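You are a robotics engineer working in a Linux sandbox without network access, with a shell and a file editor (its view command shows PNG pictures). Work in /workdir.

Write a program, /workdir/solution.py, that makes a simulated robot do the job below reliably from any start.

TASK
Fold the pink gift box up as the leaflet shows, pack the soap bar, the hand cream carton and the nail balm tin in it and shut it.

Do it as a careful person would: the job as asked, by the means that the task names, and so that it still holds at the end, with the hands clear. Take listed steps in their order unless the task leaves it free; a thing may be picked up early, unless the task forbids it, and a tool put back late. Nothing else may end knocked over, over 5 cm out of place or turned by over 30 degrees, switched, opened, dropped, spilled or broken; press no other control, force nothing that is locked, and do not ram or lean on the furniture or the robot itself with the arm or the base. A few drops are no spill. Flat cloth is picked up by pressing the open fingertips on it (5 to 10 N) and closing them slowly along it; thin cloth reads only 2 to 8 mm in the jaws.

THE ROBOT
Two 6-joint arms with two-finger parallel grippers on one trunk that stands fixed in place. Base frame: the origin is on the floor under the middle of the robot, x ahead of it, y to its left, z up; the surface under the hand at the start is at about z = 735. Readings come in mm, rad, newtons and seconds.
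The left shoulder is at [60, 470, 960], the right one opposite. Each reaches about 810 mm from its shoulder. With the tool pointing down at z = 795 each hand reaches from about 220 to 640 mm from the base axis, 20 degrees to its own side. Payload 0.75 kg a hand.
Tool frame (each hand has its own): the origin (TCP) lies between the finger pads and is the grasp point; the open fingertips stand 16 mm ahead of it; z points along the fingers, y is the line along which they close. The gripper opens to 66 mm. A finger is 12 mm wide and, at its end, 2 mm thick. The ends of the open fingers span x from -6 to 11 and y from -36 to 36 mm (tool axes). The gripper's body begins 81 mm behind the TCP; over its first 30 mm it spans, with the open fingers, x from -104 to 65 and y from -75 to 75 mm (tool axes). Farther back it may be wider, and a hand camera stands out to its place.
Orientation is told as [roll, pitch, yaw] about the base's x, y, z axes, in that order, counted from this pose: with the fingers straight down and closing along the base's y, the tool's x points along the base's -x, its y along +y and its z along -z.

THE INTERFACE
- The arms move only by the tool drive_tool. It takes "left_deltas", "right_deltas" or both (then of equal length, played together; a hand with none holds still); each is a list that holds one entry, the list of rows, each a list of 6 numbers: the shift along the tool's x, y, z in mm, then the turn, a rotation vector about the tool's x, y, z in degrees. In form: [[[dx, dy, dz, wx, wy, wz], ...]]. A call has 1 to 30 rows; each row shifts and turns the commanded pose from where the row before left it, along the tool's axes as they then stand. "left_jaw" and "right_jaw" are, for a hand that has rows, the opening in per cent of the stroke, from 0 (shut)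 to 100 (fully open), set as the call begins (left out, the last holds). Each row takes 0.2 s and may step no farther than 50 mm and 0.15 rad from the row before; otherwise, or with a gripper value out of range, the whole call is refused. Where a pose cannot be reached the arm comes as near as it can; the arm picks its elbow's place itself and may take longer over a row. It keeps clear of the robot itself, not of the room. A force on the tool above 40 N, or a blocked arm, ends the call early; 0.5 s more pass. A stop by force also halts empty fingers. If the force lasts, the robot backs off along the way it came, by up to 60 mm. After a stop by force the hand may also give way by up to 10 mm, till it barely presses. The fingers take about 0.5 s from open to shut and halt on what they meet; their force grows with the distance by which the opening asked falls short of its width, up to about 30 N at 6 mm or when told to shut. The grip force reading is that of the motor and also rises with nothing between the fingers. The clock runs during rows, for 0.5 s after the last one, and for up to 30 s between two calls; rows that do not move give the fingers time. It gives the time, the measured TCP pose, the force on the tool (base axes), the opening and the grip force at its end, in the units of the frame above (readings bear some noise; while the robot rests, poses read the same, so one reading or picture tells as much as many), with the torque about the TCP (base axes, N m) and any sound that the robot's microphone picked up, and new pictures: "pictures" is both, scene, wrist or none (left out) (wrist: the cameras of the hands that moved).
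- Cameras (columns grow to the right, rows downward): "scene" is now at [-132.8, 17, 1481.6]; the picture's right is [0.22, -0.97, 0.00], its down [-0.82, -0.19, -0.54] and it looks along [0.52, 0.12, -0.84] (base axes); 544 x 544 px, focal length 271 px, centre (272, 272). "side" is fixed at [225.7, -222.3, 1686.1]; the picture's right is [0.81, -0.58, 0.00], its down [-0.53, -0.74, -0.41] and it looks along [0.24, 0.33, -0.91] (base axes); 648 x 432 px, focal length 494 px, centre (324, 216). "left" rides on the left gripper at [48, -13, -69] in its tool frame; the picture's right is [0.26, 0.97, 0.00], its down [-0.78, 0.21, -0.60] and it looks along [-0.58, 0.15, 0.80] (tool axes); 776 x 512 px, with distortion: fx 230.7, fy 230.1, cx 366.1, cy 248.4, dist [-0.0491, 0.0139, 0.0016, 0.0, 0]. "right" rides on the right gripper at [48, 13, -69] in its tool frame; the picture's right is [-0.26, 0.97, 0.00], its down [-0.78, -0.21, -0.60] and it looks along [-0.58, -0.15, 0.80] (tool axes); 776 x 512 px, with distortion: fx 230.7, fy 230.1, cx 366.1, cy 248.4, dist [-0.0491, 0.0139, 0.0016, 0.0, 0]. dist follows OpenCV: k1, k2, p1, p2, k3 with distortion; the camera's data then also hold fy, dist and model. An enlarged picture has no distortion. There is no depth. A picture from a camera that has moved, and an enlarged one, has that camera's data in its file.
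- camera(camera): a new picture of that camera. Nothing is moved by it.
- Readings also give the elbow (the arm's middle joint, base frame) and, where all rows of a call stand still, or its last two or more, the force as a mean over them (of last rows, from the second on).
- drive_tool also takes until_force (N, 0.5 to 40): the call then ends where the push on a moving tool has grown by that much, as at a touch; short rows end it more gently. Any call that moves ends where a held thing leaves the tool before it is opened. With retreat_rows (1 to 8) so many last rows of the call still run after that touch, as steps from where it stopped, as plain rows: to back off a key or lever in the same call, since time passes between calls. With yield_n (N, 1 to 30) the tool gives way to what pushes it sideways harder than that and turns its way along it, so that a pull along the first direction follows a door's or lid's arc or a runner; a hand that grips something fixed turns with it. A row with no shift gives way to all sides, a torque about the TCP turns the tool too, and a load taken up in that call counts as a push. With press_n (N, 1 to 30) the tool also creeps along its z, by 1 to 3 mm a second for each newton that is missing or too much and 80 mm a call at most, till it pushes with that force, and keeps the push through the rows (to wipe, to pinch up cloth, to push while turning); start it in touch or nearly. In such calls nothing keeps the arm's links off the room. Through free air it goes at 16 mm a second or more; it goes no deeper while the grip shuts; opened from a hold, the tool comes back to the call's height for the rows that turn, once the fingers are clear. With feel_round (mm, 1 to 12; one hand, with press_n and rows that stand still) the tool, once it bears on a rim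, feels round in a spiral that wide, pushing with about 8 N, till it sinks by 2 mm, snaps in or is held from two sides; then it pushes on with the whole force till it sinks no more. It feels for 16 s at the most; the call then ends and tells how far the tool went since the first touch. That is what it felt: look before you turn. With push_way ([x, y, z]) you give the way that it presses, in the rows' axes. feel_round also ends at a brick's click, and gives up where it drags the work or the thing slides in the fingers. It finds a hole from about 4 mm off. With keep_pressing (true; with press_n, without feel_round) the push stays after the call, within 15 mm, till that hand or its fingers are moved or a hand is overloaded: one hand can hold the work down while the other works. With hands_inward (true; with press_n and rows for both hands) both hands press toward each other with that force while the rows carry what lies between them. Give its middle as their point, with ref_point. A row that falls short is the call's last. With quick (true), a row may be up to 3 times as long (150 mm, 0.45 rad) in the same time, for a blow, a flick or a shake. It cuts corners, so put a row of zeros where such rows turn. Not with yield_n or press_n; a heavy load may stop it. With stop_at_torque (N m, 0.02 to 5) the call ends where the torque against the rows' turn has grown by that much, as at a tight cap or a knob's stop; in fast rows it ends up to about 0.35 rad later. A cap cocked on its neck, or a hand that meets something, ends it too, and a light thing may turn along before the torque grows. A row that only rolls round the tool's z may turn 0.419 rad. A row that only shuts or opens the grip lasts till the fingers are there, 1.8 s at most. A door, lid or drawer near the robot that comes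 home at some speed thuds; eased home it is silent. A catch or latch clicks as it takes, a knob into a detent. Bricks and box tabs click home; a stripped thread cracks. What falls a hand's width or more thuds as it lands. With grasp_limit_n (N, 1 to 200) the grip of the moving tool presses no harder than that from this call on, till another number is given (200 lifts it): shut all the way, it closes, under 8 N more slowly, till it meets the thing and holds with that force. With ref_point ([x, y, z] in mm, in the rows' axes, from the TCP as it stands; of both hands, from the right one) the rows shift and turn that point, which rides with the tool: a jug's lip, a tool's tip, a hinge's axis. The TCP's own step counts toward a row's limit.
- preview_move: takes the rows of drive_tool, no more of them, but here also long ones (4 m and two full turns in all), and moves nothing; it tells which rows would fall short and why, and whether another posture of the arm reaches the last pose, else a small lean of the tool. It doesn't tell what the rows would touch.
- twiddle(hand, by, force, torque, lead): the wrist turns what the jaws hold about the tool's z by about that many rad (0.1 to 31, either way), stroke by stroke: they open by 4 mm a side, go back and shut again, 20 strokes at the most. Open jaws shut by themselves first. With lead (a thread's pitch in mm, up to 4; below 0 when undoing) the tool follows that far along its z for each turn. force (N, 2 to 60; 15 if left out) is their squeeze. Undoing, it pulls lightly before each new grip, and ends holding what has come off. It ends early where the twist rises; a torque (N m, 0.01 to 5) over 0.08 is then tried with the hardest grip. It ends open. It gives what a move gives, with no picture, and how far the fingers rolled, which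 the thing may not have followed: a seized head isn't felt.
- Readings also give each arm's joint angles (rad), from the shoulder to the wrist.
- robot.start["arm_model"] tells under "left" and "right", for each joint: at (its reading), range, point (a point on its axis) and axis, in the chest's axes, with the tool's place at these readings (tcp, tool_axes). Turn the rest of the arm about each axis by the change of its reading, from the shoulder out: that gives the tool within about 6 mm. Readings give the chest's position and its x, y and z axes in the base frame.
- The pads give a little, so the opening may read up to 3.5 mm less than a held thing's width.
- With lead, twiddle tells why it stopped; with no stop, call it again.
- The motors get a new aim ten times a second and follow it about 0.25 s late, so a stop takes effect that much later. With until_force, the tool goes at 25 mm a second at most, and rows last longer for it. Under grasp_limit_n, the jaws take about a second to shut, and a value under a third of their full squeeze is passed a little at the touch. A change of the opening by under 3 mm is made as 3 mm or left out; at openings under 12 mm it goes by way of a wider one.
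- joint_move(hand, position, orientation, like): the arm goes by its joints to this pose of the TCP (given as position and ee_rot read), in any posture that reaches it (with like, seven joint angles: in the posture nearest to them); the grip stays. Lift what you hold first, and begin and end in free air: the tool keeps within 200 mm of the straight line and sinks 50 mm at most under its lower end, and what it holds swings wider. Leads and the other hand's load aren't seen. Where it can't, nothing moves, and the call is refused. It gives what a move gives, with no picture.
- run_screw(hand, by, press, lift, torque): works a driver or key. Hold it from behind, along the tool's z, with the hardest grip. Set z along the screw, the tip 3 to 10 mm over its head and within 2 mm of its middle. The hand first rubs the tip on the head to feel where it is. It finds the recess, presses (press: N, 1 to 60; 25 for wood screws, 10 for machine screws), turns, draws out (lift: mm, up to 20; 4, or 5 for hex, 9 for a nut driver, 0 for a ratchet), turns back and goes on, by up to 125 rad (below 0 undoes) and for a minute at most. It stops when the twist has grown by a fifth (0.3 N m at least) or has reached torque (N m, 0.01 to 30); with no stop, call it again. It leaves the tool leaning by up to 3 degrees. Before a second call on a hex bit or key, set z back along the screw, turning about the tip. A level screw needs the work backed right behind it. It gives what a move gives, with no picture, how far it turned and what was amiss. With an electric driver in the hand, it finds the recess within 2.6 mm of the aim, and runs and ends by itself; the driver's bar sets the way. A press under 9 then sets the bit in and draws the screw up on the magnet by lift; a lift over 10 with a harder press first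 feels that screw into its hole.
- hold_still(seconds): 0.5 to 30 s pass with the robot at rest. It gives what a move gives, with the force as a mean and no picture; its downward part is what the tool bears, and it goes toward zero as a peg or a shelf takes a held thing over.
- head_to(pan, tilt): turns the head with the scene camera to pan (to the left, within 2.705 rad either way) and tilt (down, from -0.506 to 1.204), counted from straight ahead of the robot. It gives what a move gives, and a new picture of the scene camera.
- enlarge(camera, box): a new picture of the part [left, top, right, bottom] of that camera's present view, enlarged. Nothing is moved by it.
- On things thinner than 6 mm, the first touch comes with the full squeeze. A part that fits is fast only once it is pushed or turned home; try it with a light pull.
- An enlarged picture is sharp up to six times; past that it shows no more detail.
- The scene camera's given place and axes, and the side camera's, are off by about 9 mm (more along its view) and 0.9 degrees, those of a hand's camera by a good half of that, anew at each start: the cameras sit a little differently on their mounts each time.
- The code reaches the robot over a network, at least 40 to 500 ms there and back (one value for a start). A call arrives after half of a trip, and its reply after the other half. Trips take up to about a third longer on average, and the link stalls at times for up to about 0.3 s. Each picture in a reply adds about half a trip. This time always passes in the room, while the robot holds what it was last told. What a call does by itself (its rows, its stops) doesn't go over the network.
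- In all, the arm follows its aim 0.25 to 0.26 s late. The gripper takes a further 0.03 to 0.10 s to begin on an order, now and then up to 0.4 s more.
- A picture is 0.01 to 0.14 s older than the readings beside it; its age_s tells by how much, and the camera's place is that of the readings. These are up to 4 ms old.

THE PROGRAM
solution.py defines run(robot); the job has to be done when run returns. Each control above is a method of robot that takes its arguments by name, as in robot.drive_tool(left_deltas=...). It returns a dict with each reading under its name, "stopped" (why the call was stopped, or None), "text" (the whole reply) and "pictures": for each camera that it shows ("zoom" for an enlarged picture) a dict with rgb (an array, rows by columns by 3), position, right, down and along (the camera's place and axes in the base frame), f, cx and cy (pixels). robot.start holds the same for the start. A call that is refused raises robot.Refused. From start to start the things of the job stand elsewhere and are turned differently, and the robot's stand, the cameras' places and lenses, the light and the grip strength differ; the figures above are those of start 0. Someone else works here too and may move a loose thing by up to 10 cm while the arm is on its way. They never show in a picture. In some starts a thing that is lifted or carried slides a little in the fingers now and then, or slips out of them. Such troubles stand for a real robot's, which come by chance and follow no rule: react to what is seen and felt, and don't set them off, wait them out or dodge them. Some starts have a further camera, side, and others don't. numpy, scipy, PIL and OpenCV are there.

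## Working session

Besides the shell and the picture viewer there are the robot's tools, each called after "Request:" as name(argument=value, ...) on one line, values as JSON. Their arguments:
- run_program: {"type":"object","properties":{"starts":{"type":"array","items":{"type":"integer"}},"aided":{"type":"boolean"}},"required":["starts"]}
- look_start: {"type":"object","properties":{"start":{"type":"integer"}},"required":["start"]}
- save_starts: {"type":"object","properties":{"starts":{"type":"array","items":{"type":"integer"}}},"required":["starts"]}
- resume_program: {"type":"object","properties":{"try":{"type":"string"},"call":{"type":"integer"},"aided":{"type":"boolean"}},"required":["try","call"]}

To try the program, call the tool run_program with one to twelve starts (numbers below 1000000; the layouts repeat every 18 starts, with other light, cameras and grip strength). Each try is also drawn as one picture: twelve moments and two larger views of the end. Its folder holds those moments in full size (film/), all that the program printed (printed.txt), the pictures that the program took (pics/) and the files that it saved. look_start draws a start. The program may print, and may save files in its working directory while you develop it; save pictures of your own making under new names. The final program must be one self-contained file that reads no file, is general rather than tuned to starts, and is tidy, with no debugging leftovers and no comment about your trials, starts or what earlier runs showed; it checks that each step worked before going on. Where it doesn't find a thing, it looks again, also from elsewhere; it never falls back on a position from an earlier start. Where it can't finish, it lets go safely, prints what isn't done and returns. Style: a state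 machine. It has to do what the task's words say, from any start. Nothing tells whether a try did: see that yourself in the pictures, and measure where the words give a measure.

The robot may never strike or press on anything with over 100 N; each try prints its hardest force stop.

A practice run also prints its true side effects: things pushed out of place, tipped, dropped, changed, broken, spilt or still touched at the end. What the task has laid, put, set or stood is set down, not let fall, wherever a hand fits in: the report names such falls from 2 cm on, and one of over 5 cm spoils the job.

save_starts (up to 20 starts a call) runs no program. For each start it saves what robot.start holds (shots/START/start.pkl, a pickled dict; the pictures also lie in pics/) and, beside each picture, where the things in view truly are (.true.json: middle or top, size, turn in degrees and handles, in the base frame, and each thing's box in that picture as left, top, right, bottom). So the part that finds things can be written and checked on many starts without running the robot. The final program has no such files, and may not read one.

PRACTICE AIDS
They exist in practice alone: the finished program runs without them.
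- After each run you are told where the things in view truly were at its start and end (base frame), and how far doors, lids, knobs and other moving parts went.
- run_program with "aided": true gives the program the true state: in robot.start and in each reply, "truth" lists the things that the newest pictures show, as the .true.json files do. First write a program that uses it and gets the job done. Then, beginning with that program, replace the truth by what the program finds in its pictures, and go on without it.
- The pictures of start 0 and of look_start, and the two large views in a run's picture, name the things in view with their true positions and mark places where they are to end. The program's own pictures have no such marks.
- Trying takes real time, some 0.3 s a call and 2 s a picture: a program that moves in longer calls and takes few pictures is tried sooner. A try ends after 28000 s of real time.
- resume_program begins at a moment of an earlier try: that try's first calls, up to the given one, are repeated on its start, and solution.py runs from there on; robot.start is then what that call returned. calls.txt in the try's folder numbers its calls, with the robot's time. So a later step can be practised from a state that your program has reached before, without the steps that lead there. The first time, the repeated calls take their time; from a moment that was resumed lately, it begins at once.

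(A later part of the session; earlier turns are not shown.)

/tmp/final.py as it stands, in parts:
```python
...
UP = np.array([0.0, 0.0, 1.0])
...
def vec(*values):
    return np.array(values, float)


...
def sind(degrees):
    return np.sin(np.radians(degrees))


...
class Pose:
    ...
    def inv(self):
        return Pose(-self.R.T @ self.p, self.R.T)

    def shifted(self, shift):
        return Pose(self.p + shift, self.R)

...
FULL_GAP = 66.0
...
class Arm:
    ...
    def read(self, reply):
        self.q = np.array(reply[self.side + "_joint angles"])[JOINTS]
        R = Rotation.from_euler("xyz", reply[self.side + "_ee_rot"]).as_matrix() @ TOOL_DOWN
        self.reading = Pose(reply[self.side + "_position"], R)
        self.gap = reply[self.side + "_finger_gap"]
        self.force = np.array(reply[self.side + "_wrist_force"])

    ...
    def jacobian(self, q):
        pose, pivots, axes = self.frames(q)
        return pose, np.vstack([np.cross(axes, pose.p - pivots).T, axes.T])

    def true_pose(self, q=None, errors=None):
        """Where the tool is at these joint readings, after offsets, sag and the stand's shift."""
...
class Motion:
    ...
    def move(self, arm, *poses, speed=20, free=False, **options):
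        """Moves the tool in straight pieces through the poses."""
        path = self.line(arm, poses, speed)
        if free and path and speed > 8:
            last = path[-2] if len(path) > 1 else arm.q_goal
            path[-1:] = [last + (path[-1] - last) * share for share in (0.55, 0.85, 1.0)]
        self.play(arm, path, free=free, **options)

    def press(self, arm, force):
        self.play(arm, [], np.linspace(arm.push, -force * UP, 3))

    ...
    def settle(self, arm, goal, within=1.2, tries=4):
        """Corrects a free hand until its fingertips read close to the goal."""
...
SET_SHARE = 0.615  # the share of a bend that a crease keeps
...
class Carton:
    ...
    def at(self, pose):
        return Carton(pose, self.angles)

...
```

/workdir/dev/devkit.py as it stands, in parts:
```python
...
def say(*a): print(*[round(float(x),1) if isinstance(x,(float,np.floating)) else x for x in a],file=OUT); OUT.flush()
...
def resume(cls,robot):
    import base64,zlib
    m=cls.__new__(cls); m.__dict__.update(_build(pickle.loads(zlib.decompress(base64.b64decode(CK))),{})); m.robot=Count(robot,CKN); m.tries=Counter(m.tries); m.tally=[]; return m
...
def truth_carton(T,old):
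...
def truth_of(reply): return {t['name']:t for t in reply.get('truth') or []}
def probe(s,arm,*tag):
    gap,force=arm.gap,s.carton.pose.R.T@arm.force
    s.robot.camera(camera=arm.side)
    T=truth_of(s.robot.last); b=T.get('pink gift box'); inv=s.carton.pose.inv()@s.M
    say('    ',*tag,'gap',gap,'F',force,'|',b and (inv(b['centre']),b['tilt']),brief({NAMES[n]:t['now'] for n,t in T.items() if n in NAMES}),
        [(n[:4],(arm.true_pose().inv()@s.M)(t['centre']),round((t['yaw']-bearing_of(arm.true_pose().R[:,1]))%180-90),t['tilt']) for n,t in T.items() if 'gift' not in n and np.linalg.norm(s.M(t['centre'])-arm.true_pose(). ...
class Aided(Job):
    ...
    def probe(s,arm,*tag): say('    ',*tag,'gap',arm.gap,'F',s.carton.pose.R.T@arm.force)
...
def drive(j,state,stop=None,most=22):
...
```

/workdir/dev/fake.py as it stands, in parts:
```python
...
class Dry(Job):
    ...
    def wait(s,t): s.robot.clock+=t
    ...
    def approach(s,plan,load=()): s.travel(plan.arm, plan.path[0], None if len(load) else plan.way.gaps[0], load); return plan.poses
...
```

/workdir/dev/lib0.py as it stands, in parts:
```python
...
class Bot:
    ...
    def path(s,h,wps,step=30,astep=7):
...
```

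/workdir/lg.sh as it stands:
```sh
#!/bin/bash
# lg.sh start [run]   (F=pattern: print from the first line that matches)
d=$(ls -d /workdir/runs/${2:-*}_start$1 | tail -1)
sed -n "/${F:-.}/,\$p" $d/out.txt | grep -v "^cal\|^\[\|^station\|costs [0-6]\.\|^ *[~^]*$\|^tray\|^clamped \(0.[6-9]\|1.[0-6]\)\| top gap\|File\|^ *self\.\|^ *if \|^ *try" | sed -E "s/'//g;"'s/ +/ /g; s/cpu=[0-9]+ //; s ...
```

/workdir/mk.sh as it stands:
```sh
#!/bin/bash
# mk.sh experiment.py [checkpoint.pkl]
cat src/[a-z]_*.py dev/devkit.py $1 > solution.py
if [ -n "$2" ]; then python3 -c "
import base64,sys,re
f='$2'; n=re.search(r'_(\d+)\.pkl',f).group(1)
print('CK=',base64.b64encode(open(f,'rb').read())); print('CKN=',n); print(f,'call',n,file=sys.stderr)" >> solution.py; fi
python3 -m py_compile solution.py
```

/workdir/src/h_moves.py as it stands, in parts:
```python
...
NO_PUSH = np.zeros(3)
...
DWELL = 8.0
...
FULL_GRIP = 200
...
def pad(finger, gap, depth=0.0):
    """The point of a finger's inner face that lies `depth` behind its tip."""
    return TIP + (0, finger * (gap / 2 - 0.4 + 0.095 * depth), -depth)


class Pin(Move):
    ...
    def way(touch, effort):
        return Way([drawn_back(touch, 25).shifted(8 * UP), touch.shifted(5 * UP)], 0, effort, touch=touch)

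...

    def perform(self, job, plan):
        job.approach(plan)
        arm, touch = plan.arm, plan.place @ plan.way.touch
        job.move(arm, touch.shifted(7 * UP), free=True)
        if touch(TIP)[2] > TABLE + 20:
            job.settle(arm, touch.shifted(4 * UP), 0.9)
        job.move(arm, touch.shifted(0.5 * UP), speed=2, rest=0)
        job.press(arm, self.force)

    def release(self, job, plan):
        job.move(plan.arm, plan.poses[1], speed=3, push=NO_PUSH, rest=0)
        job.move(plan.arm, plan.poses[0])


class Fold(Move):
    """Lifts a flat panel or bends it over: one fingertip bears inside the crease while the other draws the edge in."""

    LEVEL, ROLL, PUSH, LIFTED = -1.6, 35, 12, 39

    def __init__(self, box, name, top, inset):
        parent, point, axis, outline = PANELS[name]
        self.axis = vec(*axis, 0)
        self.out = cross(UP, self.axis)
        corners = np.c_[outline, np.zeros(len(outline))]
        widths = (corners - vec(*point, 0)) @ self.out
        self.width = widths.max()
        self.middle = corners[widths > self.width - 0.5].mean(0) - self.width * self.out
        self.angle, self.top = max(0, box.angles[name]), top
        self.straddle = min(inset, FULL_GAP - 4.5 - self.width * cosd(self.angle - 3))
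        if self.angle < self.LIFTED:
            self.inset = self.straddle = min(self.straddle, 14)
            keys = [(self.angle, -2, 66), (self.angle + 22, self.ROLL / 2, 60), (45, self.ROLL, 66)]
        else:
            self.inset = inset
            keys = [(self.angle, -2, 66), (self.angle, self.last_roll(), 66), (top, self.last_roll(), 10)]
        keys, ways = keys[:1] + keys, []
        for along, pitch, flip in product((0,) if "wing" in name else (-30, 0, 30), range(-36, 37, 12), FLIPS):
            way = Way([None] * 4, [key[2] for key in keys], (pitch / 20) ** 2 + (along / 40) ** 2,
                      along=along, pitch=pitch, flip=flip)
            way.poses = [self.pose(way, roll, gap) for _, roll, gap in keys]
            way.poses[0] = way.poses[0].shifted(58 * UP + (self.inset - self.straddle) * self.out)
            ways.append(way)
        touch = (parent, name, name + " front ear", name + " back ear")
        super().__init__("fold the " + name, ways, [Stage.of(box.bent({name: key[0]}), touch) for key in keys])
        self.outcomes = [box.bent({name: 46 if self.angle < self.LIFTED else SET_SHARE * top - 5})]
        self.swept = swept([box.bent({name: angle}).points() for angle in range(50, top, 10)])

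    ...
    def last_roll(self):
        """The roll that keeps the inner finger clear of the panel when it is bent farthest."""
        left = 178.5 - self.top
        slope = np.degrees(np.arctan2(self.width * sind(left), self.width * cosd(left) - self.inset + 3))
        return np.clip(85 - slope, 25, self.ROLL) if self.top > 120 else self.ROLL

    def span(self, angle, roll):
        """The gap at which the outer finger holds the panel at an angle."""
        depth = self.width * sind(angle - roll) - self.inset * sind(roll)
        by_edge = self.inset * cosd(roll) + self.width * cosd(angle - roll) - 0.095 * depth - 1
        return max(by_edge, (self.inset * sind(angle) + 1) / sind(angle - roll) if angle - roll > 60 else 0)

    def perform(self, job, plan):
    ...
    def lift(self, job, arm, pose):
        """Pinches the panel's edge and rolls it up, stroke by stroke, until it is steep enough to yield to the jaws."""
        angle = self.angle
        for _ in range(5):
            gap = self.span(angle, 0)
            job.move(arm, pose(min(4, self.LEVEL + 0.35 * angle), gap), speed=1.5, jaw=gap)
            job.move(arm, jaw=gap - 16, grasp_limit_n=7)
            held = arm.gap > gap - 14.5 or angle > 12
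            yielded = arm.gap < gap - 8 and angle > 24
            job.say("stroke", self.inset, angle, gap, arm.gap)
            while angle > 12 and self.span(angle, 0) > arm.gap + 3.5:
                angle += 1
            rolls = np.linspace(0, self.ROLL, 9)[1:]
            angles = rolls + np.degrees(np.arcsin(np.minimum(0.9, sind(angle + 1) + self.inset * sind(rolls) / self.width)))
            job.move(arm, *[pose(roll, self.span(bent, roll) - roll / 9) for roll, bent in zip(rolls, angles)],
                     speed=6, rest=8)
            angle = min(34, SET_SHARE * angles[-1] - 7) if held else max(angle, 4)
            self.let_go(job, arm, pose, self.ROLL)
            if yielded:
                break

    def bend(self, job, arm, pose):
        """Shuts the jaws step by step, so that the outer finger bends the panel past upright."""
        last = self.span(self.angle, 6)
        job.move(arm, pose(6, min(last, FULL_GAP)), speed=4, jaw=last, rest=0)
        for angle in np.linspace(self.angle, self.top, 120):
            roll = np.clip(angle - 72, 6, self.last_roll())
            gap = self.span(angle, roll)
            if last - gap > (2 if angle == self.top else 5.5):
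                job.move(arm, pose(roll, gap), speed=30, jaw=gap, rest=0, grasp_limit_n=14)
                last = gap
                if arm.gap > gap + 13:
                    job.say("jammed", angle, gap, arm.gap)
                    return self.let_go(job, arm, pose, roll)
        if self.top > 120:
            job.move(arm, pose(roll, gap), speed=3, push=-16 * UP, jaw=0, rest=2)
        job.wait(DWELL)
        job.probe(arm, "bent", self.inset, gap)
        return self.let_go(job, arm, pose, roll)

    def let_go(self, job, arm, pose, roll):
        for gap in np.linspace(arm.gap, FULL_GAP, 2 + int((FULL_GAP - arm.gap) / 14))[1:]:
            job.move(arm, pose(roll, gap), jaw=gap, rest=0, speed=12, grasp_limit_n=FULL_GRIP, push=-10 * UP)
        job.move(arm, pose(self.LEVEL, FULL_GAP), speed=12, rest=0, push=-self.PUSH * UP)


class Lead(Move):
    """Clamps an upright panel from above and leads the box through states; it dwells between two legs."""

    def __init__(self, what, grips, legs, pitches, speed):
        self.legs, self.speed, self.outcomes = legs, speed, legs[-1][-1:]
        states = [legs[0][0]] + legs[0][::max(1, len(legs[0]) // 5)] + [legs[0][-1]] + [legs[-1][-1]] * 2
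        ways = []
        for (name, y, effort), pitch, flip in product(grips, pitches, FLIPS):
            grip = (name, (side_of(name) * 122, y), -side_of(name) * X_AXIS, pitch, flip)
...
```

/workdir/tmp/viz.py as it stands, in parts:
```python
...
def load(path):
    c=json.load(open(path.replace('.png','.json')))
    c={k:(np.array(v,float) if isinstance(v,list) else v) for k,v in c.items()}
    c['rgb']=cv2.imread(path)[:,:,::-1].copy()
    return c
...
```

```bash
cd /workdir && cp -r src tmp/src_055 && python3 - <<'E'
import sys,re; sys.path.insert(0,'dev'); from sub import sub
f='src/h_moves.py'; s=open(f).read()
a=s.index('    def perform(self, job, plan):\n        arm, (hover, level)'); b=s.index('class Lead(Move)')
new='''    def perform(self, job, plan):
        arm, (hover, level) = plan.arm, job.approach(plan)[:2]

        def pose(*key):
            return plan.place @ self.pose(plan.way, *key)
        job.move(arm, hover.shifted(-52 * UP), speed=12, free=True)
        job.move(arm, level.shifted(6 * UP), speed=3, free=True)
        job.settle(arm, level.shifted(6 * UP), tries=2)
        job.move(arm, level, speed=2, rest=0)
        job.press(arm, self.PUSH)
        self.inset = (self.middle - (plan.place.inv() @ arm.true_pose())(pad(-plan.way.flip, arm.gap))) @ self.out
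        (self.lift if self.angle < self.LIFTED else self.bend)(job, arm, pose)
        job.move(arm, level.shifted(6 * UP), push=NO_PUSH, speed=4, rest=0)
        job.move(arm, hover)

    def lift(self, job, arm, pose):
        """Pinches the panel's edge and rolls it up, stroke by stroke, until it yields to the jaws or slips from them."""
        angle = self.angle
        for _ in range(5):
            gap, roll = self.span(angle, 0), min(4, self.LEVEL + 0.35 * angle)
            job.move(arm, pose(max(roll, self.POISE), gap + 1.5), speed=1.5, jaw=gap + 1.5, push=-self.PUSH * UP)
            if roll < 0:
                job.move(arm, pose(roll, gap + 1.5))
                job.move(arm, *[pose(roll + rise, gap - 2) for rise in np.linspace(0, 2.2, 11)], jaw=gap - 16, grasp_limit_n=4)
            job.move(arm, jaw=gap - 16, grasp_limit_n=7)
            job.say("stroke", self.inset, angle, gap, arm.gap)
            angle = min(34, SET_SHARE * self.roll_up(job, arm, pose, angle) - 7)
            holding = arm.gap > gap - 12
            self.let_go(job, arm, pose, self.ROLL)
            if not holding:
                break

    def roll_up(self, job, arm, pose, angle):
        """Rolls the hand, and with it the pinched edge, over the inner fingertip; gives the panel's new angle."""
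        while angle > 12 and self.span(angle, 0) > arm.gap + 3.5:
            angle += 1
        rolls = np.linspace(0, self.ROLL, 9)[1:]
        angles = rolls + np.degrees(np.arcsin(np.minimum(0.9, sind(angle + 1) + self.inset * sind(rolls) / self.width)))
        job.move(arm, *[pose(roll, self.span(bent, roll) - roll / 9) for roll, bent in zip(rolls, angles)], speed=6, rest=8)
        return angles[-1]

    def bend(self, job, arm, pose):
        """Shuts the jaws step by step, so that the outer finger bends the panel past upright."""
        last = self.span(self.angle, 6)
        job.move(arm, pose(6, min(last, FULL_GAP)), speed=4, jaw=last, rest=0, push=-12 * UP)
        for angle in np.linspace(self.angle, self.top, 120):
            roll = np.clip(angle - 72, 6, self.last_roll())
            gap = self.span(angle, roll)
            if last - gap > (2 if angle == self.top else 5.5):
                job.move(arm, pose(roll, gap), speed=30, jaw=gap, rest=0, grasp_limit_n=14)
                last = gap
                if arm.gap > gap + 13:
                    job.say("jammed", angle, gap, arm.gap)
                    return self.let_go(job, arm, pose, roll)
        if self.top > 120:
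            job.move(arm, pose(roll, gap), speed=3, push=-16 * UP, jaw=0, rest=2)
        job.wait(DWELL)
        job.probe(arm, "bent", self.inset, gap)
        return self.let_go(job, arm, pose, roll)

    def let_go(self, job, arm, pose, roll):
        for gap in np.linspace(arm.gap, FULL_GAP, 2 + int((FULL_GAP - arm.gap) / 9))[1:]:
            job.move(arm, pose(roll, gap), jaw=gap, rest=0, speed=12, grasp_limit_n=FULL_GRIP, push=-10 * UP)
        job.move(arm, pose(self.POISE, FULL_GAP), speed=12, rest=0, push=-12 * UP)


'''
s=s[:a]+new+s[b:]
s=s.replace("LEVEL, ROLL, PUSH, LIFTED = -1.6, 35, 12, 39","LEVEL, POISE, ROLL = -2.0, 1.5, 35  # rolls: the outer finger on the table, just off it, and at a stroke's end\n    PUSH, LIFTED = 16, 39")
s=s.replace("keys = [(self.angle, -2, 66), (self.angle + 22","keys = [(self.angle, self.POISE, 66), (self.angle + 22").replace("keys = [(self.angle, -2, 66), (self.angle, self.last","keys = [(self.angle, self.POISE, 66), (self.angle, self.last")
open(f,'w').write(s)
E
cat > dev/e4.py <<'E'
def run(robot):
    j=resume(Aided,robot); move=j.move; lift=Fold.lift; S={}
    def traced(arm,*poses,**o):
        move(arm,*poses,**o)
        if o.get('grasp_limit_n')!=FULL_GRIP: pr(arm,len(poses))
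    def pr(arm,tag):
        f=S['f']; rel=j.carton.pose.inv()@arm.true_pose(); s=np.sign(rel.R[:,1]@f.out); F=j.carton.pose.R.T@arm.force; gap=arm.gap; r=j.robot.last
        g=r[arm.side+'_gripper_force']
        j.robot.camera(camera='scene'); T=truth_of(j.robot.last); c=truth_carton(T,j.carton.at(j.M.inv()@j.carton.pose)); b=((j.carton.pose.inv()@j.M@c.pose)(f.middle)-f.middle)@f.out
        a,o=rel(pad(-s,gap))-f.middle,rel(pad(s,gap))-f.middle
        say(tag,'gap%.1f g%.0f in%.1f r%.1f box%.1f a%.0f F%.0f,%.0f'%(gap,g,b-a@f.out,np.degrees(np.arcsin(s*rel.R[2,1])),b,c.angles[f.what[9:]],F@f.out,F[2]))
    def lift2(self,job,arm,pose):
        S['f']=self; job.move=traced; pr(arm,'start'); lift(self,job,arm,pose); raise RuntimeError
    Fold.lift=lift2
    try: drive(j,j.fold_side_walls)
    except RuntimeError: pass
    except Exception: say(traceback.format_exc()[-600:])
E
ls runs/054_start34/ck_*; ./mk.sh dev/e4.py runs/054_start34/ck_fold_side_walls_50.pkl
```

```text
runs/054_start34/ck_fold_side_walls_135.pkl
runs/054_start34/ck_fold_side_walls_172.pkl
runs/054_start34/ck_fold_side_walls_192.pkl
runs/054_start34/ck_fold_side_walls_50.pkl
runs/054_start34/ck_fold_side_walls_93.pklruns/054_start34/ck_fold_side_walls_50.pkl call 50
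```

Request:
resume_program(try="054_start34", call=50, aided=true)

```text
start 34: the program ran to its end; ended at 134 s after 24 calls; force stops 0; side effects: gift box is still touched; picture: runs/056_start34/film.png
truly, at the start (base frame, mm): pink gift box middle [316.0, 256.0, 736.0], turned -66.0 degrees; soap bar middle [522.0, 39.0, 749.0], turned -71.0 degrees; pink gift box inside top [317.0, 256.0, 737.0], turned -66.0 degrees; hand cream carton middle [585.0, -36.0, 749.0], turned 11.0 degrees; nail balm tin middle [609.0, 59.0, 748.0], turned -77.0 degrees; pink gift box back wall middle [394.0, 290.0, 736.0], turned to -0.0 degrees (shut 90.0, open 0.0); pink gift box lid middle [470.0, 323.0, 736.0], turned to -0.0 degrees (shut 90.0, open 0.0); pink gift box right lid wing middle [513.0, 231.0, 736.0], turned to 0.0 degrees (shut 90.0, open 0.0); pink gift box right back ear middle [439.0, 188.0, 736.0], turned to 0.0 degrees (shut 90.0, open 0.0); pink gift box left lid wing middle [432.0, 418.0, 736.0], turned to 0.0 degrees (shut 90.0, open 0.0); pink gift box left back ear middle [349.0, 392.0, 736.0], turned to 0.0 degrees (shut 90.0, open 0.0); pink gift box lid flap middle [541.0, 354.0, 736.0], turned to -0.0 degrees (shut 90.0, open 0.0); pink gift box right side middle [361.0, 153.0, 736.0], turned to -0.0 degrees (shut 90.0, open 0.0); pink gift box left side middle [271.0, 358.0, 736.0], turned to -0.0 degrees (shut 90.0, open 0.0); pink gift box front wall middle [237.0, 221.0, 736.0], turned to -0.0 degrees (shut 90.0, open 0.0); gift box leaflet middle [601.0, 528.0, 868.0], turned -40.0 degrees
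truly, at the end (base frame, mm): pink gift box middle [310.0, 264.0, 736.0], turned -67.0 degrees; soap bar middle [522.0, 39.0, 749.0], turned -71.0 degrees; pink gift box inside top [311.0, 265.0, 737.0], turned -67.0 degrees; hand cream carton middle [585.0, -36.0, 749.0], turned 11.0 degrees; nail balm tin middle [609.0, 59.0, 748.0], turned -77.0 degrees; pink gift box right side middle [354.0, 161.0, 736.0], turned to 0.1 degrees (shut 90.0, open 0.0); pink gift box right back ear middle [432.0, 196.0, 736.0], turned to 0.1 degrees (shut 90.0, open 0.0); pink gift box right front ear middle [275.0, 127.0, 736.0], turned to 0.1 degrees (shut 90.0, open 0.0); pink gift box back wall middle [388.0, 298.0, 736.0], turned to 0.0 degrees (shut 90.0, open 0.0); pink gift box front wall middle [231.0, 230.0, 736.0], turned to 0.0 degrees (shut 90.0, open 0.0); pink gift box wall top middle [205.0, 219.0, 736.0], turned to 0.0 degrees (shut 90.0, open 0.0); pink gift box right lid wing middle [507.0, 239.0, 736.0], turned to 0.0 degrees (shut 90.0, open 0.0); pink gift box inner wall middle [179.0, 208.0, 736.0], turned to 0.0 degrees (shut 90.0, open 0.0); pink gift box lid middle [463.0, 331.0, 736.0], turned to -0.0 degrees (shut 90.0, open 0.0); pink gift box left side middle [265.0, 367.0, 736.0], turned to 0.0 degrees (shut 90.0, open 0.0); pink gift box left back ear middle [343.0, 400.0, 736.0], turned to 0.0 degrees (shut 90.0, open 0.0)
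truly, parts that move: pink gift box back wall turns from 90 (shut) to 0 (open) degrees: -0 at the start, -0 to -0 on the way, 0 at the end; pink gift box lid turns from 90 (shut) to 0 (open) degrees: -0 at the start, -0 to -0 on the way, -0 at the end; pink gift box right lid wing turns from 90 (shut) to 0 (open) degrees: 0 at the start, 0 to 0 on the way, 0 at the end; pink gift box right back ear turns from 90 (shut) to 0 (open) degrees: 0 at the start, 0 to 0.1 on the way, 0.1 at the end; pink gift box left lid wing turns from 90 (shut) to 0 (open) degrees: 0 at the start, 0 to 0 on the way, 0 at the end; pink gift box left back ear turns from 90 (shut) to 0 (open) degrees: 0 at the start, 0 to 0 on the way, 0 at the end; pink gift box lid flap turns from 90 (shut) to 0 (open) degrees: -0 at the start, -0 to -0 on the way, -0 at the end; pink gift box right side turns from 90 (shut) to 0 (open) degrees: -0 at the start, -0.1 to 0.1 on the way, 0.1 at the end
```

```bash
cd /workdir && cat $(ls -d runs/*|tail -1)/out.txt
```

```text
fold the right costs 2.1
   50 t=0 cpu=0 fold the right left 2.1 {'along': 0, 'pitch': -12, 'flip': -1} [109  -5   5] [ 0.  -0.2]
start gap65.2 g0 in8.8 r1.5 box-0.3 a0 F2,21
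1 gap61.5 g0 in9.3 r1.2 box-0.3 a0 F6,18
1 gap61.0 g0 in8.4 r-2.0 box-0.3 a-0 F-6,23
11 gap44.0 g2 in-1.3 r0.6 box-3.7 a-0 F3,18
0 gap43.4 g1 in-1.4 r0.5 box-3.7 a-0 F2,18
stroke 9.0 0 60.5 43.4
8 gap43.4 g0 in-0.5 r34.5 box-7.1 a0 F-0,16
1 gap65.8 g0 in-1.6 r1.3 box-10.5 a0 F-2,16
```

```bash
cd /workdir && cat > dev/e5.py <<'E'
def run(robot):
    j=resume(Aided,robot)
    def lift2(f,job,arm,pose):
        gap=f.span(0,0)+1.5; job.move(arm,pose(1.5,gap),speed=1.5,jaw=gap); z0=None
        for r in [1.5,-2.6,-2.3,-2,-1.7,-1.4,-1.1,-.8,-.5,-.2,.1,-.5,-.8,-1.1,-1.4,-1.7,-2]:
            job.move(arm,pose(r,gap)); rel=j.carton.pose.inv()@arm.true_pose(); s=np.sign(rel.R[:,1]@f.out); F=j.carton.pose.R.T@arm.force
            z=vec(arm.reading(pad(-s,gap))[2],arm.reading(pad(s,gap))[2]); z0=z if z0 is None else z0
            J=arm.jacobian(arm.q)[1]; tau=J[:3].T@arm.force/1000+J[3:].T@vec(*j.robot.last[arm.side+'_wrist_torque'])
            say(r,'r%.2f zi%.2f zo%.2f F%.0f t5 %.2f'%(np.degrees(np.arcsin(s*rel.R[2,1])),*(z-z0),F[2],tau[4]))
        say(j.robot.last['left_position'],j.robot.last['left_joint angles'])
        raise RuntimeError
    Fold.lift=lift2
    try: drive(j,j.fold_side_walls)
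    except RuntimeError: pass
    except Exception: say(traceback.format_exc()[-600:])
E
./mk.sh dev/e5.py runs/054_start34/ck_fold_side_walls_50.pkl
```

```text
runs/054_start34/ck_fold_side_walls_50.pkl call 50
```

Request:
resume_program(try="054_start34", call=50, aided=true)

```text
start 34: the program ran to its end; ended at 160 s after 41 calls; force stops 1, the hardest at 40 N; side effects: none; picture: runs/057_start34/film.png
truly, at the start (base frame, mm): pink gift box middle [316.0, 256.0, 736.0], turned -66.0 degrees; soap bar middle [522.0, 39.0, 749.0], turned -71.0 degrees; pink gift box inside top [317.0, 256.0, 737.0], turned -66.0 degrees; hand cream carton middle [585.0, -36.0, 749.0], turned 11.0 degrees; nail balm tin middle [609.0, 59.0, 748.0], turned -77.0 degrees; pink gift box back wall middle [394.0, 290.0, 736.0], turned to -0.0 degrees (shut 90.0, open 0.0); pink gift box lid middle [470.0, 323.0, 736.0], turned to -0.0 degrees (shut 90.0, open 0.0); pink gift box right lid wing middle [513.0, 231.0, 736.0], turned to 0.0 degrees (shut 90.0, open 0.0); pink gift box right back ear middle [439.0, 188.0, 736.0], turned to 0.0 degrees (shut 90.0, open 0.0); pink gift box left lid wing middle [432.0, 418.0, 736.0], turned to 0.0 degrees (shut 90.0, open 0.0); pink gift box left back ear middle [349.0, 392.0, 736.0], turned to 0.0 degrees (shut 90.0, open 0.0); pink gift box lid flap middle [541.0, 354.0, 736.0], turned to -0.0 degrees (shut 90.0, open 0.0); pink gift box right side middle [361.0, 153.0, 736.0], turned to -0.0 degrees (shut 90.0, open 0.0); pink gift box left side middle [271.0, 358.0, 736.0], turned to -0.0 degrees (shut 90.0, open 0.0); pink gift box front wall middle [237.0, 221.0, 736.0], turned to -0.0 degrees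 (shut 90.0, open 0.0); gift box leaflet middle [601.0, 528.0, 868.0], turned -40.0 degrees
truly, at the end (base frame, mm): pink gift box middle [315.0, 258.0, 736.0], turned -66.0 degrees; soap bar middle [522.0, 39.0, 749.0], turned -71.0 degrees; pink gift box inside top [316.0, 258.0, 737.0], turned -66.0 degrees; hand cream carton middle [585.0, -36.0, 749.0], turned 11.0 degrees; nail balm tin middle [609.0, 59.0, 748.0], turned -77.0 degrees; pink gift box right side middle [360.0, 155.0, 736.0], turned to 0.0 degrees (shut 90.0, open 0.0); pink gift box right back ear middle [438.0, 189.0, 736.0], turned to 0.1 degrees (shut 90.0, open 0.0); pink gift box right front ear middle [281.0, 121.0, 736.0], turned to 0.1 degrees (shut 90.0, open 0.0); pink gift box back wall middle [394.0, 292.0, 736.0], turned to -0.0 degrees (shut 90.0, open 0.0); pink gift box front wall middle [237.0, 223.0, 736.0], turned to 0.0 degrees (shut 90.0, open 0.0); pink gift box wall top middle [211.0, 212.0, 736.0], turned to -0.0 degrees (shut 90.0, open 0.0); pink gift box right lid wing middle [513.0, 233.0, 736.0], turned to 0.0 degrees (shut 90.0, open 0.0); pink gift box inner wall middle [185.0, 201.0, 736.0], turned to -0.0 degrees (shut 90.0, open 0.0); pink gift box lid middle [469.0, 325.0, 736.0], turned to -0.0 degrees (shut 90.0, open 0.0); pink gift box left side middle [270.0, 360.0, 736.0], turned to 0.0 degrees (shut 90.0, open 0.0); pink gift box left back ear middle [348.0, 394.0, 736.0], turned to 0.0 degrees (shut 90.0, open 0.0)
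truly, parts that move: pink gift box back wall turns from 90 (shut) to 0 (open) degrees: -0 at the start, -0 to -0 on the way, -0 at the end; pink gift box lid turns from 90 (shut) to 0 (open) degrees: -0 at the start, -0 to -0 on the way, -0 at the end; pink gift box right lid wing turns from 90 (shut) to 0 (open) degrees: 0 at the start, 0 to 0 on the way, 0 at the end; pink gift box right back ear turns from 90 (shut) to 0 (open) degrees: 0 at the start, 0 to 0.1 on the way, 0.1 at the end; pink gift box left lid wing turns from 90 (shut) to 0 (open) degrees: 0 at the start, 0 to 0 on the way, 0 at the end; pink gift box left back ear turns from 90 (shut) to 0 (open) degrees: 0 at the start, 0 to 0 on the way, 0 at the end; pink gift box lid flap turns from 90 (shut) to 0 (open) degrees: -0 at the start, -0 to -0 on the way, -0 at the end; pink gift box right side turns from 90 (shut) to 0 (open) degrees: -0 at the start, -0 to -0 on the way, 0 at the end
```

```bash
cd /workdir && cat $(ls -d runs/*|tail -1)/out.txt
```

```text
fold the right costs 2.1
   50 t=0 cpu=0 fold the right left 2.1 {'along': 0, 'pitch': -12, 'flip': -1} [109  -5   5] [ 0.  -0.2]
1.5 r1.14 zi0.00 zo0.00 F17 t5 -0.23
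HALT 60 stopped in row 2 (left hand): the force on the tool passed its limit at 40 N (the readings are from after the stop); the commanded pose is now the measured one []
TROUBLE 60 the left hand was stopped: stopped in row 2 (left hand): the force on the tool passed its limit at 40 N (the readings are from after the stop); the commanded pose is now the measured one
  -> moved [-1.2  0.1 -0.1] 0.92  | err [0.3 0.3 0.1] 
fold the right costs 2.1
   65 t=123 cpu=2 fold the right left 2.1 {'along': 0, 'pitch': -12, 'flip': -1} [110  -5   5] [ 0.  -0.2]
1.5 r1.31 zi0.00 zo0.00 F16 t5 -0.49
-2.6 r-2.24 zi0.99 zo-2.91 F24 t5 1.08
-2.3 r-2.33 zi0.99 zo-2.91 F21 t5 0.12
-2 r-2.00 zi0.60 zo-2.99 F20 t5 -0.22
-1.7 r-1.34 zi0.02 zo-2.89 F19 t5 -0.18
-1.4 r-1.34 zi0.02 zo-2.89 F18 t5 -0.18
-1.1 r-1.12 zi-0.14 zo-2.87 F17 t5 -0.30
-0.8 r-0.83 zi-0.30 zo-2.60 F19 t5 -0.06
-0.5 r-0.58 zi-0.23 zo-2.27 F18 t5 -0.34
-0.2 r-0.58 zi-0.20 zo-2.30 F18 t5 -0.24
0.1 r-0.18 zi-0.19 zo-1.74 F18 t5 -0.44
-0.5 r-0.69 zi-0.16 zo-2.26 F18 t5 0.46
-0.8 r-1.03 zi-0.21 zo-2.81 F21 t5 0.60
-1.1 r-1.13 zi-0.23 zo-2.96 F21 t5 1.08
-1.4 r-1.47 zi0.31 zo-2.85 F20 t5 0.90
-1.7 r-1.57 zi0.34 zo-2.94 F21 t5 1.05
-2 r-1.71 zi0.34 zo-2.94 F22 t5 1.48
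[359.4, 160.6, 752.2] [0.719, 0.684, 0.0, 1.653, 0.223, 0.935, 0.99]
```

```bash
cd /workdir && python3 - <<'E'
import sys,re; sys.path.insert(0,'dev'); from sub import sub
f='src/h_moves.py'
sub(f,'''            gap, roll = self.span(angle, 0), min(4, self.LEVEL + 0.35 * angle)
            job.move(arm, pose(max(roll, self.POISE), gap + 1.5), speed=1.5, jaw=gap + 1.5, push=-self.PUSH * UP)
            if roll < 0:
                job.move(arm, pose(roll, gap + 1.5))
                job.move(arm, *[pose(roll + rise, gap - 2) for rise in np.linspace(0, 2.2, 11)], jaw=gap - 16, grasp_limit_n=4)
''','''            gap = self.span(angle, 0)
            job.move(arm, pose(np.clip(0.35 * angle - 1.6, self.POISE, 4), gap + 2), speed=1.5, jaw=gap + 2)
            if angle < 8:
                self.level(job, arm, lambda roll: pose(roll, gap + 2))
''')
sub(f,'''    def roll_up(self''','''    def level(self, job, arm, rolled):
        """Sets the outer fingertip on the table and rolls back until it just comes clear, so the inner one bears the load."""
        def height():
            return arm.reading(outer)[2]
        outer = min(pad(1, arm.gap), pad(-1, arm.gap), key=lambda tip: -rolled(self.ROLL)(tip)[2])
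        job.move(arm, *map(rolled, np.linspace(self.POISE, -2.2, 10)))
        lowest = height()
        for roll in np.arange(-1.7, 0.5, 0.2):
            job.move(arm, rolled(roll))
            lowest = min(lowest, height())
            if height() > lowest + 0.18:
                break
        job.say("level", roll, height() - lowest)

    def roll_up(self''')
sub(f,"LEVEL, POISE, ROLL = -2.0, 1.5, 35  # rolls: the outer finger on the table, just off it, and at a stroke's end\n    PUSH, LIFTED = 16, 39","POISE, ROLL, PUSH, LIFTED = 0.5, 35, 13, 39")
sub(f,"speed=4, jaw=last, rest=0, push=-12 * UP)","speed=4, jaw=last, rest=0)")
sub(f,"speed=12, rest=0, push=-12 * UP)","speed=12, rest=0, push=-self.PUSH * UP)")
sub(f,"outer = min(pad(1, arm.gap), pad(-1, arm.gap), key=lambda tip: -rolled(self.ROLL)(tip)[2])","outer = max(pad(1, arm.gap), pad(-1, arm.gap), key=lambda tip: rolled(self.ROLL)(tip)[2])")
E
./mk.sh dev/e4.py runs/054_start34/ck_fold_side_walls_50.pkl
```

```text
runs/054_start34/ck_fold_side_walls_50.pkl call 50
```

Request:
resume_program(try="054_start34", call=50, aided=true)

```text
start 34: the program ran to its end; ended at 218 s after 68 calls; force stops 0; side effects: gift box is still touched; picture: runs/058_start34/film.png
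truly, at the start (base frame, mm): pink gift box middle [316.0, 256.0, 736.0], turned -66.0 degrees; soap bar middle [522.0, 39.0, 749.0], turned -71.0 degrees; pink gift box inside top [317.0, 256.0, 737.0], turned -66.0 degrees; hand cream carton middle [585.0, -36.0, 749.0], turned 11.0 degrees; nail balm tin middle [609.0, 59.0, 748.0], turned -77.0 degrees; pink gift box back wall middle [394.0, 290.0, 736.0], turned to -0.0 degrees (shut 90.0, open 0.0); pink gift box lid middle [470.0, 323.0, 736.0], turned to -0.0 degrees (shut 90.0, open 0.0); pink gift box right lid wing middle [513.0, 231.0, 736.0], turned to 0.0 degrees (shut 90.0, open 0.0); pink gift box right back ear middle [439.0, 188.0, 736.0], turned to 0.0 degrees (shut 90.0, open 0.0); pink gift box left lid wing middle [432.0, 418.0, 736.0], turned to 0.0 degrees (shut 90.0, open 0.0); pink gift box left back ear middle [349.0, 392.0, 736.0], turned to 0.0 degrees (shut 90.0, open 0.0); pink gift box lid flap middle [541.0, 354.0, 736.0], turned to -0.0 degrees (shut 90.0, open 0.0); pink gift box right side middle [361.0, 153.0, 736.0], turned to -0.0 degrees (shut 90.0, open 0.0); pink gift box left side middle [271.0, 358.0, 736.0], turned to -0.0 degrees (shut 90.0, open 0.0); pink gift box front wall middle [237.0, 221.0, 736.0], turned to -0.0 degrees (shut 90.0, open 0.0); gift box leaflet middle [601.0, 528.0, 868.0], turned -40.0 degrees
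truly, at the end (base frame, mm): pink gift box middle [311.0, 266.0, 736.0], turned -69.0 degrees; soap bar middle [522.0, 39.0, 749.0], turned -71.0 degrees; pink gift box inside top [312.0, 267.0, 737.0], turned -69.0 degrees; hand cream carton middle [585.0, -36.0, 749.0], turned 11.0 degrees; nail balm tin middle [609.0, 59.0, 748.0], turned -77.0 degrees; pink gift box right side middle [350.0, 169.0, 754.0], turned to 44.8 degrees (shut 90.0, open 0.0); pink gift box right back ear middle [429.0, 200.0, 754.0], turned to 0.1 degrees (shut 90.0, open 0.0); pink gift box right front ear middle [269.0, 138.0, 754.0], turned to 0.0 degrees (shut 90.0, open 0.0); pink gift box back wall middle [391.0, 298.0, 736.0], turned to 0.0 degrees (shut 90.0, open 0.0); pink gift box front wall middle [232.0, 235.0, 736.0], turned to 0.0 degrees (shut 90.0, open 0.0); pink gift box wall top middle [205.0, 225.0, 736.0], turned to -0.0 degrees (shut 90.0, open 0.0); pink gift box right lid wing middle [508.0, 234.0, 736.0], turned to 0.0 degrees (shut 90.0, open 0.0); pink gift box inner wall middle [179.0, 215.0, 736.0], turned to -0.0 degrees (shut 90.0, open 0.0); pink gift box lid middle [467.0, 328.0, 736.0], turned to -0.0 degrees (shut 90.0, open 0.0); pink gift box left side middle [270.0, 371.0, 736.0], turned to 0.0 degrees (shut 90.0, open 0.0); pink gift box left back ear middle [350.0, 401.0, 736.0], turned to 0.0 degrees (shut 90.0, open 0.0)
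truly, parts that move: pink gift box back wall turns from 90 (shut) to 0 (open) degrees: -0 at the start, -0 to -0 on the way, 0 at the end; pink gift box lid turns from 90 (shut) to 0 (open) degrees: -0 at the start, -0 to -0 on the way, -0 at the end; pink gift box right lid wing turns from 90 (shut) to 0 (open) degrees: 0 at the start, 0 to 0 on the way, 0 at the end; pink gift box right back ear turns from 90 (shut) to 0 (open) degrees: 0 at the start, 0 to 0.1 on the way, 0.1 at the end; pink gift box left lid wing turns from 90 (shut) to 0 (open) degrees: 0 at the start, 0 to 0 on the way, 0 at the end; pink gift box left back ear turns from 90 (shut) to 0 (open) degrees: 0 at the start, 0 to 0.1 on the way, 0 at the end; pink gift box lid flap turns from 90 (shut) to 0 (open) degrees: -0 at the start, -0 to -0 on the way, -0 at the end; pink gift box right side turns from 90 (shut) to 0 (open) degrees: -0 at the start, -0 to 84.4 on the way, 44.8 at the end
```

```bash
cd /workdir && cat $(ls -d runs/*|tail -1)/out.txt | cut -c1-120
```

```text
fold the right costs 2.1
   50 t=0 cpu=0 fold the right left 2.1 {'along': 0, 'pitch': -12, 'flip': -1} [110  -5   5] [ 0.  -0.2]
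start gap65.7 g0 in9.3 r0.5 box-0.2 a0 F1,19
1 gap62.6 g0 in9.6 r0.5 box-0.3 a-0 F6,16
10 gap61.9 g0 in8.6 r-2.0 box-0.2 a-0 F-4,20
1 gap62.9 g0 in9.7 r-1.6 box-0.2 a-0 F3,16
1 gap62.7 g0 in9.6 r-1.2 box-0.3 a0 F7,16
level -1.5 0.2
0 gap62.4 g6 in9.4 r-1.1 box-0.8 a0 F6,16
stroke 9.6 0 61.1 62.4
8 gap57.3 g6 in8.5 r35.3 box-2.1 a44 F4,18
1 gap65.9 g0 in7.4 r0.1 box-2.6 a19 F-1,18
1 gap57.5 g0 in7.0 r4.0 box-2.2 a21 F7,14
0 gap57.3 g6 in8.2 r3.9 box-2.4 a21 F5,14
stroke 9.6 18.8 56.7 57.3
8 gap50.5 g6 in4.4 r35.2 box-5.4 a56 F1,18
1 gap65.0 g0 in3.7 r0.4 box-5.6 a28 F2,16
1 gap51.2 g0 in3.6 r4.1 box-3.3 a28 F8,14
0 gap51.0 g6 in3.8 r4.3 box-3.7 a28 F5,17
stroke 9.6 30.7 51.2 51.0
8 gap45.2 g6 in1.6 r35.5 box-8.8 a63 F3,17
1 gap65.2 g0 in0.4 r0.3 box-9.7 a32 F0,18
1 gap49.7 g0 in0.7 r4.0 box-8.9 a32 F7,15
0 gap45.8 g6 in0.8 r4.0 box-9.2 a32 F4,14
stroke 9.6 34 49.3 45.8
8 gap40.5 g6 in0.2 r35.4 box-10.7 a68 F2,18
1 gap65.8 g0 in-0.8 r0.0 box-12.9 a36 F-1,18
1 gap49.6 g0 in-0.6 r4.0 box-10.2 a36 F6,14
0 gap34.4 g3 in-1.5 r3.3 box-10.0 a48 F-4,17
stroke 9.6 34 49.3 34.4
8 gap30.9 g0 in0.5 r35.4 box-11.7 a84 F-2,22
1 gap65.7 g0 in-0.1 r0.3 box-11.9 a45 F-0,18
```

```bash
cd /workdir && python3 - <<'E'
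import sys,re; sys.path.insert(0,'dev'); from sub import sub
f='src/h_moves.py'
sub(f,"job.move(arm, jaw=gap - 16, grasp_limit_n=7)","job.move(arm, jaw=gap - 16, grasp_limit_n=4.5)")
sub('dev/e4.py',"if o.get('grasp_limit_n')!=FULL_GRIP:","if o.get('grasp_limit_n',200)<200 or len(poses)==8 or o.get('push',UP)[2]==-Fold.PUSH:")
E
./mk.sh dev/e4.py runs/054_start34/ck_fold_side_walls_50.pkl
```

```text
runs/054_start34/ck_fold_side_walls_50.pkl call 50
```

Request:
resume_program(try="054_start34", call=50, aided=true)

```text
start 34: the program ran to its end; ended at 177 s after 41 calls; force stops 0; side effects: gift box is still touched; picture: runs/059_start34/film.png
truly, at the start (base frame, mm): pink gift box middle [316.0, 256.0, 736.0], turned -66.0 degrees; soap bar middle [522.0, 39.0, 749.0], turned -71.0 degrees; pink gift box inside top [317.0, 256.0, 737.0], turned -66.0 degrees; hand cream carton middle [585.0, -36.0, 749.0], turned 11.0 degrees; nail balm tin middle [609.0, 59.0, 748.0], turned -77.0 degrees; pink gift box back wall middle [394.0, 290.0, 736.0], turned to -0.0 degrees (shut 90.0, open 0.0); pink gift box lid middle [470.0, 323.0, 736.0], turned to -0.0 degrees (shut 90.0, open 0.0); pink gift box right lid wing middle [513.0, 231.0, 736.0], turned to 0.0 degrees (shut 90.0, open 0.0); pink gift box right back ear middle [439.0, 188.0, 736.0], turned to 0.0 degrees (shut 90.0, open 0.0); pink gift box left lid wing middle [432.0, 418.0, 736.0], turned to 0.0 degrees (shut 90.0, open 0.0); pink gift box left back ear middle [349.0, 392.0, 736.0], turned to 0.0 degrees (shut 90.0, open 0.0); pink gift box lid flap middle [541.0, 354.0, 736.0], turned to -0.0 degrees (shut 90.0, open 0.0); pink gift box right side middle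 [361.0, 153.0, 736.0], turned to -0.0 degrees (shut 90.0, open 0.0); pink gift box left side middle [271.0, 358.0, 736.0], turned to -0.0 degrees (shut 90.0, open 0.0); pink gift box front wall middle [237.0, 221.0, 736.0], turned to -0.0 degrees (shut 90.0, open 0.0); gift box leaflet middle [601.0, 528.0, 868.0], turned -40.0 degrees
truly, at the end (base frame, mm): pink gift box middle [315.0, 258.0, 736.0], turned -67.0 degrees; soap bar middle [522.0, 39.0, 749.0], turned -71.0 degrees; pink gift box inside top [317.0, 258.0, 737.0], turned -67.0 degrees; hand cream carton middle [585.0, -36.0, 749.0], turned 11.0 degrees; nail balm tin middle [609.0, 59.0, 748.0], turned -77.0 degrees; pink gift box right side middle [356.0, 162.0, 755.0], turned to 46.7 degrees (shut 90.0, open 0.0); pink gift box right back ear middle [434.0, 195.0, 755.0], turned to 0.0 degrees (shut 90.0, open 0.0); pink gift box right front ear middle [276.0, 129.0, 755.0], turned to -0.0 degrees (shut 90.0, open 0.0); pink gift box back wall middle [395.0, 291.0, 736.0], turned to 0.0 degrees (shut 90.0, open 0.0); pink gift box front wall middle [236.0, 225.0, 736.0], turned to 0.0 degrees (shut 90.0, open 0.0); pink gift box wall top middle [210.0, 214.0, 736.0], turned to -0.0 degrees (shut 90.0, open 0.0); pink gift box right lid wing middle [512.0, 230.0, 736.0], turned to 0.0 degrees (shut 90.0, open 0.0); pink gift box inner wall middle [184.0, 203.0, 736.0], turned to -0.0 degrees (shut 90.0, open 0.0); pink gift box lid middle [470.0, 323.0, 736.0], turned to -0.0 degrees (shut 90.0, open 0.0); pink gift box left side middle [272.0, 361.0, 736.0], turned to 0.0 degrees (shut 90.0, open 0.0); pink gift box left back ear middle [351.0, 394.0, 736.0], turned to 0.1 degrees (shut 90.0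, open 0.0)
truly, parts that move: pink gift box back wall turns from 90 (shut) to 0 (open) degrees: -0 at the start, -0 to -0 on the way, 0 at the end; pink gift box lid turns from 90 (shut) to 0 (open) degrees: -0 at the start, -0 to -0 on the way, -0 at the end; pink gift box right lid wing turns from 90 (shut) to 0 (open) degrees: 0 at the start, 0 to 0 on the way, 0 at the end; pink gift box right back ear turns from 90 (shut) to 0 (open) degrees: 0 at the start, 0 to 0 on the way, 0 at the end; pink gift box left lid wing turns from 90 (shut) to 0 (open) degrees: 0 at the start, 0 to 0 on the way, 0 at the end; pink gift box left back ear turns from 90 (shut) to 0 (open) degrees: 0 at the start, 0 to 0.1 on the way, 0.1 at the end; pink gift box lid flap turns from 90 (shut) to 0 (open) degrees: -0 at the start, -0 to -0 on the way, -0 at the end; pink gift box right side turns from 90 (shut) to 0 (open) degrees: -0 at the start, -0 to 89.2 on the way, 46.7 at the end
```

```bash
cd /workdir && cat $(ls -d runs/*|tail -1)/out.txt | cut -c1-120; for s in 28 38; do F="fold the back wall" W=130 ./lg.sh $s 054 | head -32; done
```

```text
fold the right costs 2.1
   50 t=0 cpu=0 fold the right left 2.1 {'along': 0, 'pitch': -12, 'flip': -1} [110  -5   5] [ 0.  -0.2]
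start gap65.8 g0 in9.4 r0.2 box-0.2 a0 F2,19
level -1.1 0.3
0 gap62.7 g5 in9.6 r-1.2 box-0.8 a0 F4,16
stroke 9.6 0 61.1 62.7
8 gap58.9 g4 in10.3 r35.1 box-2.5 a44 F1,22
1 gap65.9 g0 in9.7 r-0.6 box-2.5 a19 F-3,20
0 gap58.2 g6 in9.2 r3.7 box-1.7 a23 F4,17
stroke 9.6 18.9 56.7 58.2
8 gap52.6 g5 in9.9 r34.7 box-2.2 a62 F-0,19
1 gap65.7 g0 in9.2 r-0.2 box-2.2 a31 F-2,18
0 gap52.4 g6 in8.9 r4.1 box-0.6 a36 F6,14
stroke 9.6 30.8 51.2 52.4
8 gap34.7 g0 in9.5 r34.4 box-1.6 a89 F-3,20
1 gap65.4 g0 in8.7 r0.2 box-2.4 a47 F-1,19
 383 fold back wall left 2.6 [-86 -15 37] [0 0]
 -> [0.7 -2.5 -0.1] 0.90 flo=40 bac=40 | err [0.5 1.7 -0.4] lbe=-5
fold left wing costs inf
 396 move box left 0.2 [-86 37 66] [0 -0.3]
 -> [1.4 -1 -0.3] 0.88 | err [0.7 2.2 -0.3] lbe=-3
 406 fold left wing left 0.1 {0 0 1} [-101 185 2] [0 0]
strokes(14.4) 58.4/58.4 53.6/51.8 48.3/33.3  -> [1.9 -2.6 -0.5] 0.82 lw=52 | err [0.6 1.6 -0.3] 
 439 fold left wing left 3.8 {0 24 1} [-81 181 4] [0 -0.4]
 bent 35.2 14.9 gap 10.9 F [-1.5 1.2 22.8]
 -> [1.4 0.5 -0.6] 0.83 lw=95 | err [0.7 1.8 -0.2] 
fold right wing costs inf
 468 move box left 0.3 [-86 33 65] [0 -0.3]
 -> [1.9 3.6 -0.3] 0.84 | err [1.5 1.6 -0.1] 
 479 fold right wing left 0.9 {0 0 1} [101 185 2] [-0 0]
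strokes(14.8) 58.8/55.8 54.0/47.9 48.7/42.2 48.7/38.6  -> [-2.5 5 2.1] 0.87 rw=46 | err [1.7 1.3 -0.2] rw=12
 517 fold right wing left 3.0 {0 0 1} [81 185 2] [-0 0]
 bent 33.5 14.2 gap 0.0 F [-0.5 -0.3 17.8]
 -> [1.4 -6.8 3.8] 0.85 rw=12 | err [1.3 1.3 -0.3] 
 548 fold right wing left 0.9 {0 0 1} [101 185 2] [-0 0]
strokes(14.5) 56.6/52.8 49.9/42.9 48.4/41.6 48.4/42.6 48.4/41.6  -> [-2.6 6.4 2.6] 0.82 rw=47 | err [1.7 1.5 -0.1] rw=24
 591 fold right wing left 2.6 {0 0 1} [81 185 2] [-0 0]
 bent 35.4 15.0 gap 0.0 F [-0.3 0.2 17.6]
 -> [6.3 -2.9 2] 0.85 rw=11 | err [1.6 1.3 -0.1] 
Traceback most recent call last:
 statetrouble=stateNone
RuntimeError: too many tries
 355 fold back wall left 1.5 [-86 -15 37] [0 0]
 hover 169 0.91 [0.4 2.8 0] err [1.7 2.7 0.1]
 -> [1.7 -1.7 0] 0.93 flo=39 bac=39 | err [1 0 0.1] lbe=-5
 367 fold left wing left 0.5 {0 0 -1} [-101 185 2] [0 0]
strokes(11.9) 55.9/54.1 51.5/51.3 45.9/44.2 45.8/41.4 45.8/40.9  -> [20.9 6.5 3.8] 0.82 flo=36 bac=36 lw=33 | err [1.1 -0.1 0.1] l
 409 fold left wing left 1.2 {0 0 -1} [-101 185 2] [0 0]
strokes(11.7) 45.9/31.7  -> [0.4 0.1 -0] 0.81 lw=50 | err [1 0.1 -0] lbe=-4
fold left wing costs inf
 429 move box left 0.2 [-86 31 64] [0 -0.4]
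 -> [0.6 -1.1 0.4] 0.85 | err [1 0.1 0.1] lbe=-5
 439 fold left wing left 0.8 {0 -12 1} [-81 190 3] [0 0.2]
 bent 36.1 15.6 gap 11.4 F [-4 -1.3 23.5]
 -> [2.5 -0.6 -0.6] 0.85 lbe=77 lw=94 | err [1.2 -0.4 0.2] lbe=-8
fold right wing costs 9.7
 467 move box left 0.2 [-86 32 65] [0 -0.4]
 -> [2.3 -0 -0.2] 0.85 rbe=80 |lbe=-7
 478 fold right wing left 1.9 {0 0 -1} [101 185 2] [-0 0]
strokes(15.2) 59.2/55.4 54.3/42.2 49.1/32.6  -> [-25.1 -4.1 -1.7] 0.76 rw=9 |lbe=-6
 510 fold right wing left 1.5 {0 0 -1} [101 185 2] [-0 0]
strokes(13.7) 56.4/53.2 50.7/42.9 47.6/43.3 47.6/43.6 47.6/45.3  -> [-45.1 8.4 -10.5] 0.84 rw=26 |lbe=4
 553 fold right wing left 0.9 {0 0 -1} [101 185 2] [-0 0]
strokes(14.3) 51.7/49.5 48.2/39.2  -> [-15.9 -6.1 -1.6] 0.85 rw=34 |lbe=4
 579 fold right wing left 0.9 {0 0 -1} [101 185 2] [-0 0]
strokes(14.9) 48.7/43.1 48.9/31.9  -> [-16.8 -5.8 -1.7] 0.83 rw=46 |lbe=4 rbe=-4
Traceback most recent call last:
 statetrouble=stateNone
RuntimeError: too many tries
```

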